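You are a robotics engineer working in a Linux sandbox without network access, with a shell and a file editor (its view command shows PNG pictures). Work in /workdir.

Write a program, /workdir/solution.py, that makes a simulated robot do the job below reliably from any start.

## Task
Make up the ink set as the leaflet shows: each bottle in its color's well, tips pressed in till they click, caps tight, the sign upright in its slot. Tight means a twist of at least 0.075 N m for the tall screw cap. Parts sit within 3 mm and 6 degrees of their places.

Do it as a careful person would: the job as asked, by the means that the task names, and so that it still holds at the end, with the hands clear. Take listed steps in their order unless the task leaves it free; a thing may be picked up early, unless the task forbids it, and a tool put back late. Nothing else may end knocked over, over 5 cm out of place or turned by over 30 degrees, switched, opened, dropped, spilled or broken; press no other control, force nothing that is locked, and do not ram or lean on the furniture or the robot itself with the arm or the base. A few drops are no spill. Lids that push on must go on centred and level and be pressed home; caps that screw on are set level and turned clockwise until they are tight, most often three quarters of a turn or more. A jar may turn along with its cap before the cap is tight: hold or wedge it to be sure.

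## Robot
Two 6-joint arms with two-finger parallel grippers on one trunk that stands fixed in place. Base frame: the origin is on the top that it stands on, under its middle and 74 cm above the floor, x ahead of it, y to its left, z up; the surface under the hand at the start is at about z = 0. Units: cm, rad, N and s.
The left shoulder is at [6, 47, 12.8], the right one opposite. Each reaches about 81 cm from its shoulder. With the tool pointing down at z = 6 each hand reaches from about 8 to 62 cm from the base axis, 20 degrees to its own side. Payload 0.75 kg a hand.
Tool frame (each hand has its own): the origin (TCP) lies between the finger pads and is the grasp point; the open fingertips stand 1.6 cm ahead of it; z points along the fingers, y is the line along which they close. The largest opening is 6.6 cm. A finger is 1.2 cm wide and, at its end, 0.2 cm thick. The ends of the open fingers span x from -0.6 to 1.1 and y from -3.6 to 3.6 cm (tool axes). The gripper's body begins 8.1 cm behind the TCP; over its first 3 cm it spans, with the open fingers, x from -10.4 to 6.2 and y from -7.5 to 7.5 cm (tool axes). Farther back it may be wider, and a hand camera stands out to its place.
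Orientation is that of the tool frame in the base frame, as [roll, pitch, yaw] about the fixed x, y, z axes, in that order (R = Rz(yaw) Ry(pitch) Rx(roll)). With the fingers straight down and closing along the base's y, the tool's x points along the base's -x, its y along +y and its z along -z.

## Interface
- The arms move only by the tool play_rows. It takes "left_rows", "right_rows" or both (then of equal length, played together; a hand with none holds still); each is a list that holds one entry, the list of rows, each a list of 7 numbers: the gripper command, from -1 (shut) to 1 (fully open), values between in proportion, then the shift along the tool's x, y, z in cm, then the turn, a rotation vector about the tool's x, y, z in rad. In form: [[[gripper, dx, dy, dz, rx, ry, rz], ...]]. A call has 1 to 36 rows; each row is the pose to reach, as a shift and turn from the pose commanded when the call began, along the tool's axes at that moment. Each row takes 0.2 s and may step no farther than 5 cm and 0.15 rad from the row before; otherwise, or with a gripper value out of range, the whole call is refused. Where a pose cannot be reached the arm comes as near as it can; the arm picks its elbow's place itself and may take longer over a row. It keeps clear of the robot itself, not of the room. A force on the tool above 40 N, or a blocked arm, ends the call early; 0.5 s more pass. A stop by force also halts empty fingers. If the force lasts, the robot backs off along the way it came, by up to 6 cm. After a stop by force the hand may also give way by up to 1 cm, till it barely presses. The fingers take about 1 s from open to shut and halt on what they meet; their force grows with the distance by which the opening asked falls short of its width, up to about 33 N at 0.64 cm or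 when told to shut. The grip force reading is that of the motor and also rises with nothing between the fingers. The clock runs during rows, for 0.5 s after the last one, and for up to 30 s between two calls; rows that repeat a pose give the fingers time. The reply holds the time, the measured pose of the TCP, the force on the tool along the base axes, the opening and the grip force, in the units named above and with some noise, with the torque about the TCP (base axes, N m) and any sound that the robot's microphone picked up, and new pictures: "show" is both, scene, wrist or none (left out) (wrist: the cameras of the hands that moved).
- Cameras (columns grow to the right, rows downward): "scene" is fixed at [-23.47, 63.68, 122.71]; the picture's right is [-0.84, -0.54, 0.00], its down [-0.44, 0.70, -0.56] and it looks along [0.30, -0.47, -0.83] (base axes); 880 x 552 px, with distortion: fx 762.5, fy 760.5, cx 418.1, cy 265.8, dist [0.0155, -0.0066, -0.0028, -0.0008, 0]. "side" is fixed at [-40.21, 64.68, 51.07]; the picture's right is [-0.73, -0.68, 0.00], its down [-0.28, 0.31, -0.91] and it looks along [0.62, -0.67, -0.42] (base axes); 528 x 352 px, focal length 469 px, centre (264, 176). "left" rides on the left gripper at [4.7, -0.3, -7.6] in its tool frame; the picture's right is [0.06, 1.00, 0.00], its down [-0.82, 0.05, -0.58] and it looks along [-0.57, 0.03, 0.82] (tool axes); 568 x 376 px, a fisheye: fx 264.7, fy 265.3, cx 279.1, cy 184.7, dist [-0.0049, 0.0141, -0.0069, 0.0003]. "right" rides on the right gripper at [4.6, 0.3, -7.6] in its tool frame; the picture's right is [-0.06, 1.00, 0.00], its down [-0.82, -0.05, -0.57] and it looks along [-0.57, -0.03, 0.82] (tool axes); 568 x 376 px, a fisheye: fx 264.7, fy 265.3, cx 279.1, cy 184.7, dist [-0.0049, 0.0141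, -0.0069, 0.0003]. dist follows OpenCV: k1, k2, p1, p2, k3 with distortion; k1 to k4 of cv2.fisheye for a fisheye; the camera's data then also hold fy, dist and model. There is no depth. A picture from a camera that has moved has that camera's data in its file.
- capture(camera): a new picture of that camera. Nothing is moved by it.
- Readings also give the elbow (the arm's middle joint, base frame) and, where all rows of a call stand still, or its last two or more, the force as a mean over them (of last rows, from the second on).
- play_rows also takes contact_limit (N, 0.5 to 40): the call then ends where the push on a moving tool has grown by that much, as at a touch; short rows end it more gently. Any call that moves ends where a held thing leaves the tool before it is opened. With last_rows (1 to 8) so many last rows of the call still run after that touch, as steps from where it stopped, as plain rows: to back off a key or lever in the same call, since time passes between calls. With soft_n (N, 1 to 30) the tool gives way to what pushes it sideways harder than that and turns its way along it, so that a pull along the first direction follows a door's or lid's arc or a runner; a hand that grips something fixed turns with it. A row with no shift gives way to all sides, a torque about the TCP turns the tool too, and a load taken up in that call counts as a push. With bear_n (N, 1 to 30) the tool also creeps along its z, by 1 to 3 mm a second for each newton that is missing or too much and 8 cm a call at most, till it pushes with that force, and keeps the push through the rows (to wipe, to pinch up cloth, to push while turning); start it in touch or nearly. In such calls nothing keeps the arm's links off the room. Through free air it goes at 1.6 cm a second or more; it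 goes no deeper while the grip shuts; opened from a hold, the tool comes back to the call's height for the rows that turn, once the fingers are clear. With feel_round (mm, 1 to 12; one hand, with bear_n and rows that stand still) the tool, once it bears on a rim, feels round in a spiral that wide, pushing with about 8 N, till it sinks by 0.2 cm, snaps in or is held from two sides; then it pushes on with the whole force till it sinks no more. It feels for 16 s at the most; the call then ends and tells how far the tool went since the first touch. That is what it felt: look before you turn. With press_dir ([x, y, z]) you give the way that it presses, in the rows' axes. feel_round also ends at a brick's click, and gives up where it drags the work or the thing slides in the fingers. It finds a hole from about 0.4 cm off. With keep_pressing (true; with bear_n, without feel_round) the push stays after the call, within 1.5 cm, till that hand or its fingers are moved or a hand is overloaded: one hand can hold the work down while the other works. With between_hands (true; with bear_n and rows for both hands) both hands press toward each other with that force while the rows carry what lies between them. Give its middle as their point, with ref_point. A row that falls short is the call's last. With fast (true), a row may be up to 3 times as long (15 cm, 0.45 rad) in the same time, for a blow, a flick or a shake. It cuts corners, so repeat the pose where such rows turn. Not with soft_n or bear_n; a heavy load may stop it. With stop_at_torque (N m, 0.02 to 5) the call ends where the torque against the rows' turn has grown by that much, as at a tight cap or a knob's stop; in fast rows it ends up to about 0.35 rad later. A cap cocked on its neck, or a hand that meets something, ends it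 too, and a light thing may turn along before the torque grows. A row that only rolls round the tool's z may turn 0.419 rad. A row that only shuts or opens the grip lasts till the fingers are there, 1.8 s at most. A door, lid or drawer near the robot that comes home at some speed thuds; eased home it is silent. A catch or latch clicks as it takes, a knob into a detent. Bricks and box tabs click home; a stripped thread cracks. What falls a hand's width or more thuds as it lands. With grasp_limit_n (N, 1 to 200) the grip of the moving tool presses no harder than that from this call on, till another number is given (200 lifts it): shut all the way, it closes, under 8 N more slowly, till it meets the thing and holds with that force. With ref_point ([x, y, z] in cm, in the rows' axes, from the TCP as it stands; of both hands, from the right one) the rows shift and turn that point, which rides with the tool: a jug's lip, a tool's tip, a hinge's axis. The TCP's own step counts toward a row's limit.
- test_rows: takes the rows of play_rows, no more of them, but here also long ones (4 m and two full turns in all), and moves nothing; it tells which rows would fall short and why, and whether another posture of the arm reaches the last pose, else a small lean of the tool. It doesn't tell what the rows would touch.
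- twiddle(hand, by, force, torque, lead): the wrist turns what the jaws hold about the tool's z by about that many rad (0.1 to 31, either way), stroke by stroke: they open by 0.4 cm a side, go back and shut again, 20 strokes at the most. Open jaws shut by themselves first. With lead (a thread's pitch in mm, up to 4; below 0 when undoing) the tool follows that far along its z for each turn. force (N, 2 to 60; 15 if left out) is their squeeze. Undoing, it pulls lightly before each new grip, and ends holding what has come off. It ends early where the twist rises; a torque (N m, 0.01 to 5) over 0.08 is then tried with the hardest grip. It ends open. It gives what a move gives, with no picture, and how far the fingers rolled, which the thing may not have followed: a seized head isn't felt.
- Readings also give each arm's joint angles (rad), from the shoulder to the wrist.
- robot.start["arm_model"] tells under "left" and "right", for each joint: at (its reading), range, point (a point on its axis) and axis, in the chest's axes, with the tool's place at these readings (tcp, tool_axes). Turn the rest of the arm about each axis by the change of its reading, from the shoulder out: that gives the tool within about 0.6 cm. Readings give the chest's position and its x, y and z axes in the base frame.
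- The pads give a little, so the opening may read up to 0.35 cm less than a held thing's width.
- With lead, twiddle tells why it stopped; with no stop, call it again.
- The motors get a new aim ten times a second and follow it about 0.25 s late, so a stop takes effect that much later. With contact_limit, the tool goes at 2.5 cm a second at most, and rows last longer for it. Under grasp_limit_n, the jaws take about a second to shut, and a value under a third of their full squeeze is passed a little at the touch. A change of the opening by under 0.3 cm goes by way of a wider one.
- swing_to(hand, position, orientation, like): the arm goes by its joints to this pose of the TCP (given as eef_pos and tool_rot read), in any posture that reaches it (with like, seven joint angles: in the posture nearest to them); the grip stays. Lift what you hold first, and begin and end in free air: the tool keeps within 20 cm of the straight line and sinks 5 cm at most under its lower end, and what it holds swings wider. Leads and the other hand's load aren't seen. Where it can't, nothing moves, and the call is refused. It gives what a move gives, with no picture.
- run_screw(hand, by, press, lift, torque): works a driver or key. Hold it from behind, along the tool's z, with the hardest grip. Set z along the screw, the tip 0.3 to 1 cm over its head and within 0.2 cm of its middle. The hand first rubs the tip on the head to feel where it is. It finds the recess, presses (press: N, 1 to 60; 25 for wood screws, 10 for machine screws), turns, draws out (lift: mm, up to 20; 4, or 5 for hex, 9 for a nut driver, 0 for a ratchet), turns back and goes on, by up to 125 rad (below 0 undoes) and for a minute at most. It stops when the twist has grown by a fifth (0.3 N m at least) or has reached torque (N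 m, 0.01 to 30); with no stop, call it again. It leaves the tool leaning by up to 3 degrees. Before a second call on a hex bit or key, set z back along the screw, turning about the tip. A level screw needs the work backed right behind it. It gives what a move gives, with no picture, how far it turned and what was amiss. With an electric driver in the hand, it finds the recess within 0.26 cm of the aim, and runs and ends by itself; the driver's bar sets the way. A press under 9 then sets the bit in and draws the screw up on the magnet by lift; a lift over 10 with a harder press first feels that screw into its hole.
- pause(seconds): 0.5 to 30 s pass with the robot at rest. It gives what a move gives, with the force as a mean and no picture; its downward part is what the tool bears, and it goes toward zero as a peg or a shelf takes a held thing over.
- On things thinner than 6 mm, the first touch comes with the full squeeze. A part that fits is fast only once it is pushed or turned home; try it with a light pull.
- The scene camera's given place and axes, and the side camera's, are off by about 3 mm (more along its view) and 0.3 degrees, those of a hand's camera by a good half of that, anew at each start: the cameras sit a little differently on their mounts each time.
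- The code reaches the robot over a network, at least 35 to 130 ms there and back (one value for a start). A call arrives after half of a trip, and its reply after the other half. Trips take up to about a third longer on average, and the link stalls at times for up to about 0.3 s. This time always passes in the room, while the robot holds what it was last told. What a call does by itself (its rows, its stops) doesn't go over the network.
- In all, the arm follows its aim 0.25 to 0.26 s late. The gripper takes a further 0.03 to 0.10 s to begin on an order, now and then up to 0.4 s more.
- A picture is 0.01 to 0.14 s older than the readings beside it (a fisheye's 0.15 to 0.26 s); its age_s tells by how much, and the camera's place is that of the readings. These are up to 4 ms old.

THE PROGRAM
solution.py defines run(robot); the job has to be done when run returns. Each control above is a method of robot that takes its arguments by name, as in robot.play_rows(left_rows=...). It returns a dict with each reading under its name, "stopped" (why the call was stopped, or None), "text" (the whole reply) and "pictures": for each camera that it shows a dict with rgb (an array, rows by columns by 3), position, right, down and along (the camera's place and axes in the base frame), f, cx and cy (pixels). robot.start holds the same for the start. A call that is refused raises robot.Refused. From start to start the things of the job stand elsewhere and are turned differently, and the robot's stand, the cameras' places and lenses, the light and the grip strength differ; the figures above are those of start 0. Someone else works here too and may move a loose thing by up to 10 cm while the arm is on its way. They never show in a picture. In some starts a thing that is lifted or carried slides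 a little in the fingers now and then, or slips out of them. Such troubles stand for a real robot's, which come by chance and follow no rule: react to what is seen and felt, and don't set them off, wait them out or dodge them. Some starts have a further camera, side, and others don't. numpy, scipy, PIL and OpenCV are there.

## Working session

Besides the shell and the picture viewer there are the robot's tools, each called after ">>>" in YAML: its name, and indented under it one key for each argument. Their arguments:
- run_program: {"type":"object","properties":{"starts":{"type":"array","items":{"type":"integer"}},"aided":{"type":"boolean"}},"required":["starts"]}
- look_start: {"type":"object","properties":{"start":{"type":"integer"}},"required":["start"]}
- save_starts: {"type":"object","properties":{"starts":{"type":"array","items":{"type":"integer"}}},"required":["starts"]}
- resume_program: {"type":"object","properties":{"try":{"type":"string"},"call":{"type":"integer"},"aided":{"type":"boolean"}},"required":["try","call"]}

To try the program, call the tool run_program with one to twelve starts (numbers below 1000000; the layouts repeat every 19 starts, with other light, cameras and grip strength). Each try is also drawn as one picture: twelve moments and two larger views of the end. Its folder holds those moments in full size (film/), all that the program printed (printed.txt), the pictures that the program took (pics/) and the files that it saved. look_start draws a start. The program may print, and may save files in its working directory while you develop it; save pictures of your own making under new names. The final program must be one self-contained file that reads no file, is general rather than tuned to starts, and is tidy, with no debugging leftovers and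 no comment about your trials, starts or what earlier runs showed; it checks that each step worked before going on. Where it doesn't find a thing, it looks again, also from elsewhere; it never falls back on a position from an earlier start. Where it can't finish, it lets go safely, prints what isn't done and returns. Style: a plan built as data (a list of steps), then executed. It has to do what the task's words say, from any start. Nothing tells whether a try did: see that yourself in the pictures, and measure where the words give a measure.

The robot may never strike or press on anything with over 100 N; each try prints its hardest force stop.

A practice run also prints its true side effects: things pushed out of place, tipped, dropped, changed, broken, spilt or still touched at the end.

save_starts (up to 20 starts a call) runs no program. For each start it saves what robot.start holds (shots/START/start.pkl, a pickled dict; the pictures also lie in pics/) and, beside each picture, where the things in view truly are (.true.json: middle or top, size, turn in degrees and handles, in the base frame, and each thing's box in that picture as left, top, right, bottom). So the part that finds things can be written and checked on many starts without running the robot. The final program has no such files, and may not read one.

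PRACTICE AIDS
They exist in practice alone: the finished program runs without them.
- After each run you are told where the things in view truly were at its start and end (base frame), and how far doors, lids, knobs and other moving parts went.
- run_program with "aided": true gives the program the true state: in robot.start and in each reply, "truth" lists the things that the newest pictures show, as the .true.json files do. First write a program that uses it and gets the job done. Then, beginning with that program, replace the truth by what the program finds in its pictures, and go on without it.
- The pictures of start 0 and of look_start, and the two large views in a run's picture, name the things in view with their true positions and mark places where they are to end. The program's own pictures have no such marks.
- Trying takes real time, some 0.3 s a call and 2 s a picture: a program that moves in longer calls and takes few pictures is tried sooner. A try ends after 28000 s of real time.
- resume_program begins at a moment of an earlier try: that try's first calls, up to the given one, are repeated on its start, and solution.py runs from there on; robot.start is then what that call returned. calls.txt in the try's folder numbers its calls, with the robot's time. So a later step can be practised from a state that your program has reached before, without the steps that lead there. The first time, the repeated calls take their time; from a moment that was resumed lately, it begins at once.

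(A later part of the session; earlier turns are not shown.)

```bash
cd /workdir/dev; ls; wc -l src/*; cat src/p8_job.py
```

```text
__pycache__
alltrue.py
base.py
build.py
bundle.py
cache
cand0.pkl
cand1.pkl
e1.py
e10.py
e11.py
e12.py
e13.py
e14.py
e15.py
e16.py
e17.py
e18.py
e19.py
e2.py
e20.py
e21.py
e3.py
e4.py
e5.py
e6.py
e7.py
e8.py
e9.py
ed.py
fingerfit.py
fr.pkl
fr.py
fr2.pkl
harness.py
hist.py
kinfit.py
lib.py
mont.py
o0.pkl
o0.txt
o1.pkl
o1.txt
o2.txt
plot.py
poses.pkl
q.py
slack.pkl
src
src_021
src_027
src_028
src_old
t.py
t10.py
t11.py
t12.py
t13.py
t14.py
t15.py
t16.py
t17.py
t18.py
t19.py
t2.py
t20.py
t21.py
t22.py
t23.py
t24.py
t25.py
t26.py
t3.py
t3p.py
t4.py
t5.py
t6.py
t7.py
t8.py
t9.py
t_station.py
tb.sh
tr
tray0.py
tray1.py
x1.py
x2.py
x3.py
x4.py
x5.py
x6.py
x_feel.py
x_self.py
x_sign.py
  167 src/p1_geometry.py
   72 src/p2_models.py
  380 src/p3_vision.py
  190 src/p4_finding.py
  310 src/p5_arm.py
  101 src/p6_planning.py
  234 src/p7_bench.py
  310 src/p8_job.py
   46 src/p9_plan.py
 1810 total
# ---------------------------------------------------------------------------------------------
# Handling parts
# ---------------------------------------------------------------------------------------------

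STROKE, THREAD = 5.0, 4 * np.pi  # how far a cap turns in one grip, and in all

# The spiral of offsets at which a part feels for its opening, with x toward the arm's foot.
FEELERS = np.array([0.04 * X + apply(turn(Z * 2.4 * count), 0.012 * count * X) for count in range(14)])


class Job(Bench):
    def __init__(self, robot):
        super().__init__(robot)
        self.taken_from = self.last_grip = None
        self.setbacks = []
        self.on_bottle = {}  # the tip and the cap that have been put on each bottle

    def lose(self, part, why):
        part.lost_at, part.pose, part.fitted = part.middle, None, False
        self.on_bottle = {key: other for key, other in self.on_bottle.items() if other is not part}
        raise Trouble(f"the {part.name} {why}")

    def confirm(self, part, views):
        """Check in fresh views that a part rests where it is thought to, and refine its pose.

        Whether a tip or a cap still sits on its bottle is left for the fingers to tell.
        """
        others = self.solids(part)
        pose, score, weight = refined(views, part, part.pose, others, 0.12 if part.fitted else 0.6)
        TRACE("confirm", part.name, round(score, 2), round(weight), twist_between(part.pose, pose) * np.repeat([10, 57], 3), ERROR(part, inverse(self.board) @ pose), KEEP("confirm", part, views, part.pose, pose, others))
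        is_absent = score < 0.4 * part.sure and weight > 4
        if not is_absent and (part.kind is not CAP or open_at_foot(views, pose, others) > -0.7):
            part.pose = pose
        elif part not in self.on_bottle.values():
            self.lose(part, "is not as it was")

    def found_at_goal(self, parts, goal):
        """One of these parts that went missing close to the goal, if it turns out to sit there."""
        for part in parts:
            if part.lost_at is not None and np.linalg.norm(part.lost_at[:2] - goal[:2, 3]) < 4:
                views = self.look_round(middle_of(part.kind, goal), Y)
                pose, score, weight = refined(views, part, goal, self.solids(), 0.12)
                TRACE("at goal", part.name, round(score, 2), round(weight), KEEP("goal", part, views, goal, pose, self.solids()))
                if score > 0.7 * part.sure and weight > 8:
                    part.pose, part.lost_at, part.fitted = pose, None, True
                    return part
        return None

    def locate(self, parts):
        """Those of these like parts whose place is known, after looking again for any that have gone missing."""
        for part in parts:
            if part.pose is None and (part.lost_at is not None or all(other.pose is None for other in parts)):
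                self.search([part], self.fixed_views(), part.lost_at)
                part.lost_at = None
        return [part for part in parts if part.pose is not None]

    def close_on(self, arm, part):
        arm.set_jaws(0)
        TRACE("closed", part.name, arm.opening)
        if not self.is_holding(arm, part):
            arm.set_jaws(jaws_for(part.kind))
            self.lose(part, "was not between the fingers")

    @staticmethod
    def is_holding(arm, part):
        return max(2 * part.kind.radius - 0.5, 0.03) < arm.opening < 2 * part.kind.radius + 0.2

    def reach_round(self, arm, part, grip):
        """Bring the open fingers round a part, looking at it twice on the way."""
        arm.asked_opening = jaws_for(part.kind)
        self.visit(arm, arm.lifted(arm.reach(part.pose @ grip), part.kind.height - part.kind.grip + 3))
        self.confirm(part, [self.look(arm)])
        arm.follow(arm.line_to(arm.swung(arm.reach(part.pose @ grip), 0.5), step=1.2))
        self.confirm(part, [self.look(arm)])
        arm.settle(part.pose @ grip, part.kind.pad, 0.11)

    def pick(self, part, move):
        arm, part.pose = move.arm, move.source
        TRACE("PICK", part.name, arm.side, "tilt", round(np.degrees(np.arctan2(move.grip[0, 2], -move.grip[2, 2]))), "cost", round(move.cost, 2), part.middle, "UL"[lean(part.pose) > 1], "->", move.target[:3, 3], "UL"[lean(move.target) > 1])
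        self.last_grip = arm, arm.reach(move.source @ move.grip)
        self.reach_round(arm, part, move.grip)
        self.close_on(arm, part)
        pad = shift(*part.kind.pad)
        slip = twist_between(pad, inverse(arm.tool) @ part.pose @ move.grip @ pad)
        TRACE("slip", slip * np.repeat([10, 57], 3))
        arm.held = nudged(pad, slip * (1, 0, 1, 0, 1, 0)) @ inverse(move.grip @ pad)  # the fingers centre and align it
        arm.part, arm.gripped, self.taken_from = part, arm.held, inverse(self.board) @ part.pose
        arm.rise(5)

    def check_hold(self, arm):
        """See whether the held part is still there and how it sits.  Gives the shift from the tool as seen to the tool as read."""
        views, part = [self.look(arm)], arm.part
        if not self.is_holding(arm, part):
            raise Trouble(f"the {part.name} has slipped")
        tool = views[0].pose @ inverse(arm.mount)
        if part.kind is SIGN:  # the hand that holds it sees only its edge
            views = self.look_at(part.middle, -X)
            self.go_home(self.other(arm))
        stayed = fit_in_hand(views, part, tool @ arm.gripped, tool, self.solids(part))
        slid = slid_in_hand(views, part, tool @ arm.held, tool, self.solids(part))
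        TRACE("inhand", part.name, *[(round(s.score, 2), str(twist_between(arm.gripped, inverse(tool) @ s.pose) * np.repeat([10, 57], 3))) for s in (stayed, slid)[:1 + (slid.score > stayed.score + 0.05)]], round(stayed.weight), ERROR(part, inverse(self.board) @ tool @ arm.gripped), ERROR(part, inverse(self.board) @ stayed.pose), KEEP("inhand", part, views, tool @ arm.gripped, stayed.pose, tool))
        arm.held = inverse(tool) @ (slid if slid.score > stayed.score + 0.2 else stayed).pose
        slid.score > stayed.score + 0.2 and TRACE("SLID")
        return arm.tool @ inverse(tool)

    def lower(self, arm, target, depth, force, offset=np.zeros(3)):
        """Lower the held part to a pose that lies that deep within an opening.  Tells by how much it falls short."""
        def mouth():
            return raised(shift(*offset) @ target, depth + 0.2) @ inverse(arm.held)

        if np.linalg.norm(twist_between(arm.tool, mouth())[:3]) > 3:
            self.travel(arm, arm.lifted(arm.reach(mouth()), 4))
            self.check_hold(arm)
        arm.follow(arm.line_to(arm.swung(arm.reach(mouth()), 1.4), step=1.0))
        correction = self.check_hold(arm)
        arm.settle(correction @ mouth(), arm.held[:3, 3], 0.3 if not depth else 0.035 if arm.part is self.sign else 0.06)
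        arm.push(arm.held[:3, 3], depth + 0.6, force)
        TRACE("LOWERED", arm.part.name, offset, twist_between(target, inverse(correction) @ arm.tool @ arm.held) * np.repeat([10, 57], 3))
        if not self.is_holding(arm, arm.part):
            raise Trouble(f"the {arm.part.name} has slipped")
        short = (inverse(correction) @ arm.tool @ arm.held)[2, 3] - target[2, 3]
        arm.relax()
        return short

    def insert(self, arm, target, force, close_enough):
        """Put the held part into its place, feeling round if it catches."""
        toward_foot = turn(Z * heading(arm.place - target[:3, 3]))
        for offset in apply(toward_foot, FEELERS) * (0.6 if arm.part is self.sign else 1):
            if self.lower(arm, target, arm.part.kind.depth, force, offset) < close_enough:
                return
        raise Trouble(f"the {arm.part.name} does not go in")

    def let_go(self, arm, part, pose, fitted=False):
        arm.set_jaws(jaws_for(part.kind))
        arm.part, part.pose, part.fitted, self.last_grip = None, pose, fitted, None
        arm.rise(part.kind.height - part.kind.grip + 3)

    def set_down(self, arm, pose):
        self.lower(arm, pose, SIGN.depth * (arm.part is self.sign), 3)
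        self.let_go(arm, arm.part, pose)

    def fetch(self, part, goal):
        """Take up a part in a grip that fits its goal, if need be by way of free spots on the table."""
        for _ in range(4):
            planner = GripPlanner(self.arms, part.kind, self.solids(part), self.setbacks)
            move, direct = planner.first_move(part.pose, goal, [] if part.kind is SIGN else self.free_spots(part))
            self.pick(part, move)
            if direct:
                return move.arm, move.target
            self.set_down(move.arm, move.target)
        raise Trouble(f"the {part.name} cannot be brought to its place")

    def set_aside(self, part):
        """Stand a part on a free spot.  Tells whether it could be gripped."""
        for spot in self.free_spots(part)[:3]:
            with contextlib.suppress(NoGrip):
                self.set_down(*self.fetch(part, standing(*spot)))
                return True
        return False

    def fetch_any(self, parts, goal):
        """Take up the leftmost spare one of these parts that can be brought to the goal, making room for it if need be."""
        spare = sorted(self.locate([part for part in parts if not part.fitted]), key=lambda part: -part.middle[1])
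        if not spare:
            raise Missing(f"no {parts[0].name} is to be found")
        for part in spare:
            with contextlib.suppress(NoGrip):
                return self.fetch(part, goal)
        gaps = {other: np.linalg.norm(other.middle - spare[0].middle) for other in self.loose_parts() if other not in spare}
        if any(self.set_aside(other) for other in sorted(gaps, key=gaps.get) if gaps[other] < 8):
            raise Trouble(f"the {spare[0].name} was hemmed in")
        self.lose(spare[0], "cannot be gripped as it seems to lie")

    def recover(self, trouble):
        """After trouble: put back what is still held, note what is gone, and lift the hands clear."""
        if self.last_grip:
            self.setbacks.append(Setback(*self.last_grip, np.inf if isinstance(trouble, NoWay) else 2))
            self.last_grip = None
        for arm in self.arms:
            arm.relax()
            if arm.part:
                with contextlib.suppress(Trouble):
                    if self.is_holding(arm, arm.part):
                        arm.rise(3)
                        self.set_down(arm, self.board @ self.taken_from)
            if arm.part:
                part, arm.part = arm.part, None
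                part.lost_at, part.pose = np.r_[arm.tool[:2, 3], floor_height(arm.tool[:2, 3]) + 1], None
                arm.set_jaws(jaws_for(part.kind))
            if arm.asked_opening == 0:
                arm.set_jaws(arm.opening + 1.5)
            if arm.tool[2, 3] < 16 and arm_room(arm, arm.lifted(arm.q, 5)) > 0:
                arm.rise(5)

    # The steps of the job

    def clear_corners(self):
        """Move parts out to free spots if no hand would get at them once the wells are full."""
        solids = self.fixed + FULL_WELLS + moved(self.sign.pose, SIGN.solids)
        for part in self.loose_parts():
            if not GripPlanner(self.arms, part.kind, solids, []).can_grip(part.pose):
                self.set_aside(part)

    def seat_bottle(self, colour):
        bottle, goal = self.bottles[colour], shift(*COLOURS[colour].well, TRAY_Z)
        if bottle.fitted or self.found_at_goal([bottle], goal):
            return
        arm, target = self.fetch_any([bottle], goal)
        self.insert(arm, target, 4, 0.6)
        self.let_go(arm, bottle, target, fitted=True)
        self.confirm(bottle, [self.look(arm)])

    def press_tip_in(self, colour):
        goal = raised(self.bottles[colour].pose, TIP_HOME)
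        tip = self.on_bottle.get((colour, "tip")) or self.found_at_goal(self.tips, raised(goal, 0.3))
        clicks = sum(arm.clicks for arm in self.arms)
        if tip:  # it is in the neck already, so the fingertips can bear on its shoulder
            self.on_bottle[colour, "tip"] = tip
            arm, tip.pose, grip = self.grip_from_above(tip, raised(grip_pose(TIP, 0), 1.3))
            self.reach_round(arm, tip, grip)
            arm.set_jaws(0)
            arm.push(TIP.pad, 1.2, 22)
            arm.relax()
        else:
            arm, target = self.fetch_any(self.tips, goal)
            tip = arm.part
            self.insert(arm, target, 16, 0.45)
            self.on_bottle[colour, "tip"] = tip
        clicked = sum(arm.clicks for arm in self.arms) > clicks
        self.let_go(arm, tip, goal if clicked else raised(goal, 0.3), fitted=True)
        if not clicked:
            raise Trouble("the tip has not clicked")

    def put_cap_on(self, colour):
        goal = raised(self.bottles[colour].pose, CAP_LOOSE)
        cap = self.found_at_goal(self.caps, goal)
        if cap:
            self.on_bottle[colour, "cap"] = cap
            return
        arm, target = self.fetch_any(self.caps, goal)
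        self.insert(arm, target, 8, 0.4)
        self.on_bottle[colour, "cap"], arm.part.turned = arm.part, 0.0
        self.let_go(arm, arm.part, target, fitted=True)

    def grip_from_above(self, part, grip):
        """The nearer arm, a spin of the part's pose, and a grip that is as upright as that arm's reach allows."""
        arm = min(self.arms, key=lambda arm: np.linalg.norm(arm.place - part.middle))
        pose = shift(*part.pose[:3, 3]) @ turn(Z * heading(part.middle - arm.place))
        for tilt in np.arange(0, 0.15, 0.01):
            leaning = grip @ shift(z=1) @ turn(Y * -tilt) @ shift(z=-1)
            if arm.joints_for(pose @ leaning, 0.13) is not None:
                TRACE("above", arm.side, tilt, arm.joints_for(pose @ leaning))
                return arm, pose, leaning
        raise Trouble(f"no hand reaches the {part.name} from above")

    def screw_cap_on(self, colour):
        if (colour, "cap") not in self.on_bottle:
            self.put_cap_on(colour)
        cap = self.on_bottle[colour, "cap"]
        arm, cap.pose, grip = self.grip_from_above(cap, shift(z=3.1) @ pointing_down(0, 0))
        grip = grip @ turn(Z * -STROKE / 2)
        self.reach_round(arm, cap, grip)
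        wound_back = arm.q
        while True:
            self.close_on(arm, cap)
            tight, angle = self.twist(arm)
            cap.turned += angle
            cap.pose[2, 3] = TRAY_Z + np.interp(cap.turned, (0, THREAD), (CAP_LOOSE, CAP_TIGHT))
            TRACE("TWISTED", tight, round(cap.turned, 2), arm.tool[:3, 3])
            arm.relax()
            arm.set_jaws(jaws_for(CAP))
            if tight or cap.turned > 2 * THREAD:
                break
            arm.follow([arm.q + JOINT[ROLL] * (wound_back - arm.q)])
            arm.settle(cap.pose @ grip, CAP.pad, 0.12, leeway=0.3)
        arm.rise(5)
        if not tight or cap.turned < THREAD / 2:
            raise Trouble("the cap does not screw down")

    def twist(self, arm):
        """Turn the gripped cap clockwise by one stroke.  Tells whether it came tight, and how far it went."""
        start, clockwise, stops = arm.q, JOINT[ROLL] * arm.sign, 0
        arm.play(arm.aims_for([arm.swung(arm.q, -0.3)]))
        while stops < 2 and (arm.q - start) @ clockwise < STROKE - 0.25 * (not stops):
            left = STROKE - (arm.q - start) @ clockwise
            angles = np.arange(1, 7) * 0.025 if stops else np.arange(0.15, left, 0.15)
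            free = arm.play([arm.aim + clockwise * angle for angle in angles], stop_at_torque=0.12)
            stops = 0 if free else stops + 1
            TRACE("  twist", free, round((arm.q - start) @ clockwise, 3), round((arm.aim - arm.q) @ clockwise, 3), arm.reply[arm.side + "_wrist_torque"], arm.reply[arm.side + "_wrist_force"], arm.tool[:3, 3], arm.opening)
        return stops == 2, (arm.q - start) @ clockwise

    def stand_sign(self):
        """Put the sign into its slot.  It is left resting on one wall, as it would topple through the play otherwise."""
        sign, middle = self.sign, middle_of(SIGN, SIGN_IN_HOLDER)
        views = self.look_at(middle, -X - Y) + self.look_at(middle, Y - X)
        found = [refined(views, sign, pose, self.solids(sign)) for pose in (self.board @ SIGN_IN_HOLDER, SIGN_IN_SLOT)]
        sign.pose = max(found, key=lambda sighting: sighting.score).pose
        self.confirm(sign, views)
        arm, target = self.fetch(sign, nudged(SIGN_IN_SLOT, np.r_[0, 0, 0, 0.017 * Y]))
        self.insert(arm, target, 3, 0.45)
        arm.nudge(arm.held[:3, 3], 0.3 * X)
        self.let_go(arm, sign, target, fitted=True)
        self.confirm(sign, self.look_at(sign.middle, arm.sign * Y - X))
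        TRACE("RESULT", arm.side, round(np.degrees(sign.pose[0, 2]), 2), (sign.middle - middle_of(SIGN, SIGN_IN_SLOT)) * 10)
        if lean(sign.pose) > 0.04:
            raise Trouble("the sign leans")

    def clear_hands(self):
        for arm in self.arms:
            self.go_home(arm)
```

```bash
cd /workdir/dev; cat src/p7_bench.py; cat src/p9_plan.py
```

```text
# ---------------------------------------------------------------------------------------------
# The bench: what stands where, getting about, looking and searching
# ---------------------------------------------------------------------------------------------

# Poses (place, facing, tilt) of the right hand, mirrored for the left: over the tray for calibrating,
# and in the robot's base frame for a first survey of the table.
CALIBRATION_POSES = [((-5, -8, 19), 1.0, 0), ((-5, -3, 17), -0.2, 0.1), ((-2, -10, 18), 2.2, 0.35)]
SURVEY_POSES = [((22, -28, 19), 2.9, 0), ((13, -27, 19), -0.2, 0), ((33, -30, 19), -0.1, 0), ((44, -38, 19), 1.4, 0)]

# Places in the tool frame at which the hand's camera has a good view of a thing.
STAND_OFFS = [(0, 0, 11), (0, 0, 14), (0, 0, 18), (-9, 0, 12), (-15, 0, 12)]

# Heights to which a hand may rise at the start and at the end of its way, lowest first.
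LIFTS = sorted(itertools.product((0, 3, 6, 10, 15), repeat=2), key=sum)


class Bench:
    def __init__(self, robot):
        self.robot = robot
        self.arms = [Arm(robot, "left"), Arm(robot, "right")]
        self.base, self.board, self.fixed = np.eye(4), np.eye(4), []
        self.bottles = {name: Part(f"{name} bottle", BOTTLE, bottle_edges(colour), bottle_contrast(colour), 0.4)
                        for name, colour in COLOURS.items()}
        self.tips = [Part("tip", TIP, tip_edges, tip_contrast, 0.43) for _ in COLOURS]
        self.caps = [Part("cap", CAP, cap_edges, cap_contrast, 0.66) for _ in COLOURS]
        self.sign = Part("sign", SIGN, sign_edges, cap_contrast, 0.5)
        self.parts = [*self.bottles.values(), *self.caps, *self.tips, self.sign]

    def solids(self, *left_out):
        parts = [part for part in self.parts if part.pose is not None and part not in left_out]
        return self.fixed + [solid for part in parts for solid in moved(part.pose, part.kind.solids)]

    def loose_parts(self):
        return [part for part in self.parts if part.pose is not None and not part.fitted and part is not self.sign]

    def other(self, arm):
        return self.arms[arm is self.arms[0]]

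    def table_cells(self, step):
        """Spots on the table that a hand can reach."""
        cells = flat_grid(60, 60, step)
        own = apply(inverse(self.base), cells)
        reach = np.min([np.linalg.norm(own[:, :2] - arm.shoulder[:2], axis=1) for arm in self.arms], axis=0)
        return clear_of(self.fixed, cells[(own[:, 0] > -2) & (np.abs(own[:, 1]) < 53) & (reach < 66), :2], 0.35)

    def free_spots(self, part):
        """Level spots with room around them, on which a part can be set down."""
        cells = clear_of(self.solids(part), self.table_cells(2), 4.5)
        around = floor_height(cells[:, None] + circle(4.5, 0, 8)[:, :2])
        cells = cells[(np.ptp(around, axis=1) == 0) & (apply(inverse(self.base), np.c_[cells, around[:, 0]])[:, 0] > 12)]
        points = np.c_[cells, floor_height(cells) + 1]
        room = Obstacles(self.solids(part)).distances(points).min(0)
        reach = np.array([np.linalg.norm(points - arm.place, axis=1) for arm in self.arms])
        scores = np.minimum(room, 8) - 0.1 * np.linalg.norm(points - part.middle, axis=1) + 2 * (reach.max(0) < 56)
        scores -= 0.3 * np.maximum(np.abs(reach.min(0) - 40) - 8, 0)
        return [spot for spot, _ in itertools.islice(peaks(scores + 100, cells, 9, 0), 10)]

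    # Getting about

    def travel(self, arm, goal):
        """Take a hand to these joint readings by the lowest way that is clear of everything."""
        other = self.other(arm)
        obstacles = Obstacles(FLOORS + self.solids(arm.part) + other.limbs() + other.hand())
        clouds = [HAND_POINTS, np.vstack([points for opening in (arm.opening, max(arm.asked_opening, arm.opening * bool(arm.part)))
                                          for points in both_fingers(FINGER_POINTS, opening)])]
        if arm.part:
            clouds += [apply(arm.held @ solid.pose, skin(-solid.half, solid.half)) for solid in arm.part.kind.solids]

        def room(q):
            tool = arm.tool_at(q)
            return min(arm_room(arm, q), *(obstacles.clearance(apply(tool, cloud)) for cloud in clouds))

        def way(start, end):
            for up, down in LIFTS:
                corners = [start, *[arm.lifted(start, up)][:up], *[arm.lifted(end, down)][:down], end]
                path = [q for here, there in zip(corners, corners[1:]) for q in arm.line_to(there, here)]
                if all(room(q) > needed for q in path):
                    TRACE("travel", arm.side, up, down, round(needed, 1), end)
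                    return path
            return []

        needed = min(room(arm.q), room(goal), 2.2) - 0.3
        postures = arm.lifted(goal, 6), arm.lifted(arm.q, 6), HOME
        detours = [[np.where(JOINT[WAIST], waist, q)] for waist in (0.9, 0.1, 1.4) for q in postures]
        for stops in [[], *detours]:
            legs = [way(start, end) for start, end in zip((arm.q, *stops), (*stops, goal))]
            if all(legs):
                return arm.follow([q for leg in legs for q in leg])
        raise NoWay(f"the {arm.side} hand has no clear way")

    def go_home(self, arm):
        if np.abs(arm.q - HOME).max() > 0.1 and not arm.part:
            self.travel(arm, HOME)

    def visit(self, arm, goal):
        self.go_home(self.other(arm))
        self.travel(arm, goal)

    # Looking

    def look(self, arm):
        arm.play([arm.aim], show="wrist")
        if arm.side not in arm.reply["pictures"]:
            raise Trouble(f"the {arm.side} camera gave no picture")
        if arm.part:
            arm.part.pose = arm.tool @ arm.held
        other = self.other(arm)
        at_work = floor_height(arm.tool[:2, 3]) == TRAY_Z and (arm.part or any(part.fitted for part in self.parts))
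        view, tray = arm.view(arm.reply["pictures"][arm.side], arm.limbs() + other.limbs() + other.hand(), self.board,
                              self.solids()[len(STATION):], 0.15 if at_work else 0)
        self.follow_tray(tray, view)
        return view

    def follow_tray(self, tray, view):
        """The world frame goes with the tray, so when that has slid, everything else shifts the other way."""
        back = inverse(tray)
        self.base, self.board, view.pose = back @ self.base, back @ self.board, back @ view.pose
        for arm in self.arms:
            arm.base = self.base
        for part in self.parts:
            if part.pose is not None and not part.fitted:
                part.pose = back @ part.pose
        abs(tray[0, 3]) > 1e-6 and TRACE("  tray", tray[:2, 3] * 10, "sum", -self.board[:2, 3] * 10, round(-57 * heading(self.board[:, 0]), 2))

    def look_at(self, point, side):
        """Take a close picture of a point with a free hand, as nearly from this side as can be.  Gives one view or none."""
        choices = []
        for arm, facing, tilt, place in itertools.product(self.arms, ANY_TURN, (0, 0.25, 0.5, 0.75), STAND_OFFS):
            tool = shift(*point) @ pointing_down(facing, tilt) @ inverse(shift(*place))
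            q = arm.joints_for(tool, 0.1) if tool[2, 3] > 10.3 and not arm.part else None
            if q is not None:
                sight = apply(tool, arm.mount[:3, 3]) - point
                choices.append((0.05 * np.linalg.norm(sight) + 0.03 * np.abs(q - arm.q).sum() - unit(sight) @ side, arm, q))
        solids = self.solids() + [solid for arm in self.arms if arm.part for solid in arm.limbs() + arm.hand()]
        blockers = Obstacles([solid for solid in solids if Obstacles([solid]).clearance(point[None]) > 0.2])
        obstacles, hand = Obstacles(FLOORS + solids), np.vstack([HAND_POINTS, *both_fingers(FINGER_POINTS, WIDEST)])
        for _, arm, q in sorted(choices, key=lambda choice: choice[0]):
            tool = arm.tool_at(q)
            if (not blockers.hide(apply(tool, arm.mount[:3, 3]), point[None])[0]
                    and obstacles.clearance(apply(tool, hand)) > 2.2 and arm_room(arm, q) > 2):
                with contextlib.suppress(NoWay):
                    arm.asked_opening = WIDEST
                    self.visit(arm, q)
                    return [self.look(arm)]
        return []

    def look_round(self, point, side):
        return self.look_at(point, side) + self.look_at(point, -side)

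    def fixed_views(self):
        """Pictures of the room's cameras, with the arms out of the way."""
        for arm in self.arms:
            self.go_home(arm)
        robot = [solid for arm in self.arms for solid in arm.limbs() + arm.hand()]
        views = []
        for name in {"scene", "side"} & set(self.robot.start["pictures"]):
            picture = self.robot.capture(camera=name)["pictures"][name]
            view = View(picture, self.base @ camera_pose(picture), np.ones(3), robot)
            view.whiten()
            spread = np.diag([0.8, 0.8, 0.5, 0.006, 0.006, 0.01])
            place_view(view, self.board, np.zeros(3), spread, self.solids()[len(STATION):])
            views.append(view)
        return views

    def find_station(self):
        for arm in self.arms:
            arm.follow(arm.line_to(HOME))
        guesses = np.array([shift(32 + x, y) @ turn(Z * yaw) for x, y, _ in flat_grid(16, 16, 0.8)
                            for yaw in np.linspace(-0.3, 0.3, 7)])
        for name in sorted({"scene", "side"} & set(self.robot.start["pictures"])):
            picture = self.robot.capture(camera=name)["pictures"][name]
            view = View(picture, camera_pose(picture), np.ones(3))
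            view.pose = inverse(best_well_match(view, guesses)[0]) @ view.pose
            fit, _ = place_view(view, self.board, np.zeros(3), np.diag([0.8, 0.8, 0.3, 0.005, 0.005, 0.05]))
            TRACE("station", (camera_pose(picture) @ inverse(view.pose))[:3, 3], fit.share)
            if fit.share > 0.3:
                break
        else:
            raise Trouble("the tray is not to be seen")
        self.base = levelled(view.pose @ inverse(camera_pose(picture)))
        for arm in self.arms:
            arm.base = self.base
        self.fixed = STATION + FIXTURES + WALLS + moved(self.base, MAST) + [solid for arm in self.arms for solid in arm.foot()]
        self.sign.pose = SIGN_IN_HOLDER

    def survey(self):
        """Calibrate both arms on the tray, and look the table over."""
        views = []
        for arm in self.arms:
            arm.calibrate_mount(self.robot.start["pictures"][arm.side])
            for frame, poses in ((np.eye(4), CALIBRATION_POSES), (self.base, SURVEY_POSES)):
                for (x, y, z), facing, tilt in poses:
                    q = arm.joints_for(frame @ shift(x, y * arm.sign, z) @ pointing_down(facing * arm.sign, tilt))
                    if q is not None and arm_room(arm, q) > 2:
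                        with contextlib.suppress(NoWay):
                            self.visit(arm, q)
                            views.append(self.look(arm))
        views += self.fixed_views()
        for _, alike in itertools.groupby([part for part in self.parts if part.pose is None], lambda part: part.name):
            self.search(list(alike), views)

    def search(self, parts, views, near=None):
        """Find these like parts in the views, taking more until they show: at doubtful spots, then where little was seen."""
        part, missing, visited = parts[0], list(parts), []
        for attempt in range(14):
            cells, rough = self.table_cells(0.4), self.table_cells(2)
            if near is not None:
                cells, rough = (grid[np.linalg.norm(grid - near[:2], axis=1) < 12 + attempt ** 2 / 2] for grid in (cells, rough))
            doubts = []
            for pose, score, weight in sightings(views, part, cells, self.solids(), len(missing) + 3 + attempt):
                middle = middle_of(part.kind, pose)
                if len(doubts) == len(missing) or Obstacles(self.solids()).clearance(middle[None]) < 0.6 * part.kind.radius:
                    continue
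                inspected = any(np.linalg.norm(middle - spot) < 3 for spot in visited)
                TRACE("sighting", part.name, middle, "LU"[int(is_upright(pose))], inspected, round(score, 2), round(weight), ERROR(part, pose))
                if weight > 16 and (score > 0.85 * part.sure if inspected else score > part.sure and is_upright(pose)):
                    missing.pop().pose = pose
                elif score > 0.55 * part.sure and not inspected:
                    doubts.append((middle, X if abs(pose[2, 2]) > 0.5 else pose[:3, 2]))
            if not missing:
                return
            for spot, side in doubts or [(self.least_seen(clear_of(self.solids(), rough, 0.35), views, visited), X)]:
                TRACE("search", part.name, len(missing), spot, len(doubts))
                visited.append(spot)
                views += self.look_round(spot, side)

    def least_seen(self, cells, views, visited):
        points = np.c_[cells, floor_height(cells) + 1]
        cover = sum(view.sees(points, view.blockers(self.solids())) * (view.scale(points) / 12) ** 2 for view in views)
        cover = cover + sum(np.linalg.norm(points - old, axis=1) < 6 for old in visited)
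        near = np.linalg.norm(cells[:, None] - cells, axis=-1) < 6
        return points[(near @ (np.exp(-cover) * np.ones(len(cells)))).argmax()]




# ---------------------------------------------------------------------------------------------
# The plan
# ---------------------------------------------------------------------------------------------

Step = namedtuple("Step", "goal action arguments needs")
ATTEMPTS = 8


def make_plan():
    """The leaflet's steps in its order, each taken through the wells from left to right."""
    colours = sorted(COLOURS, key=lambda name: (-COLOURS[name].well[1], -COLOURS[name].well[0]))
    return [Step("tray found", Job.find_station, (), None),
            Step("table surveyed", Job.survey, (), "tray found"),
            Step("parts out of tight corners", Job.clear_corners, (), "table surveyed"),
            *(Step(f"{name} bottle in its well", Job.seat_bottle, (name,), "table surveyed") for name in colours),
            *(Step(f"{name} tip clicked in", Job.press_tip_in, (name,), f"{name} bottle in its well") for name in colours),
            *(Step(f"{name} cap tight", Job.screw_cap_on, (name,), f"{name} tip clicked in") for name in colours),
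            Step("sign in its slot", Job.stand_sign, (), "table surveyed"),
            Step("hands clear", Job.clear_hands, (), "tray found")]


def carry_out(job, step):
    job.setbacks, attempts = [], 0
    while attempts < ATTEMPTS:
        try:
            TRACE("STEP", step.goal, CHECKPOINT(job, step))
            step.action(job, *step.arguments)
            return True
        except (Trouble, job.robot.Refused) as trouble:
            print(f"{step.goal}: {trouble}")
            TRACE("TROUBLE", trouble)
            attempts += getattr(trouble, "attempts_used", 1)
            with contextlib.suppress(Trouble, job.robot.Refused):
                job.recover(trouble)
    return False


def run(robot):
    job, done = Job(robot), {None}
    for step in make_plan():
        if step.needs in done and carry_out(job, step):
            done.add(step.goal)
        else:
            print(f"Not done: {step.goal}")
```

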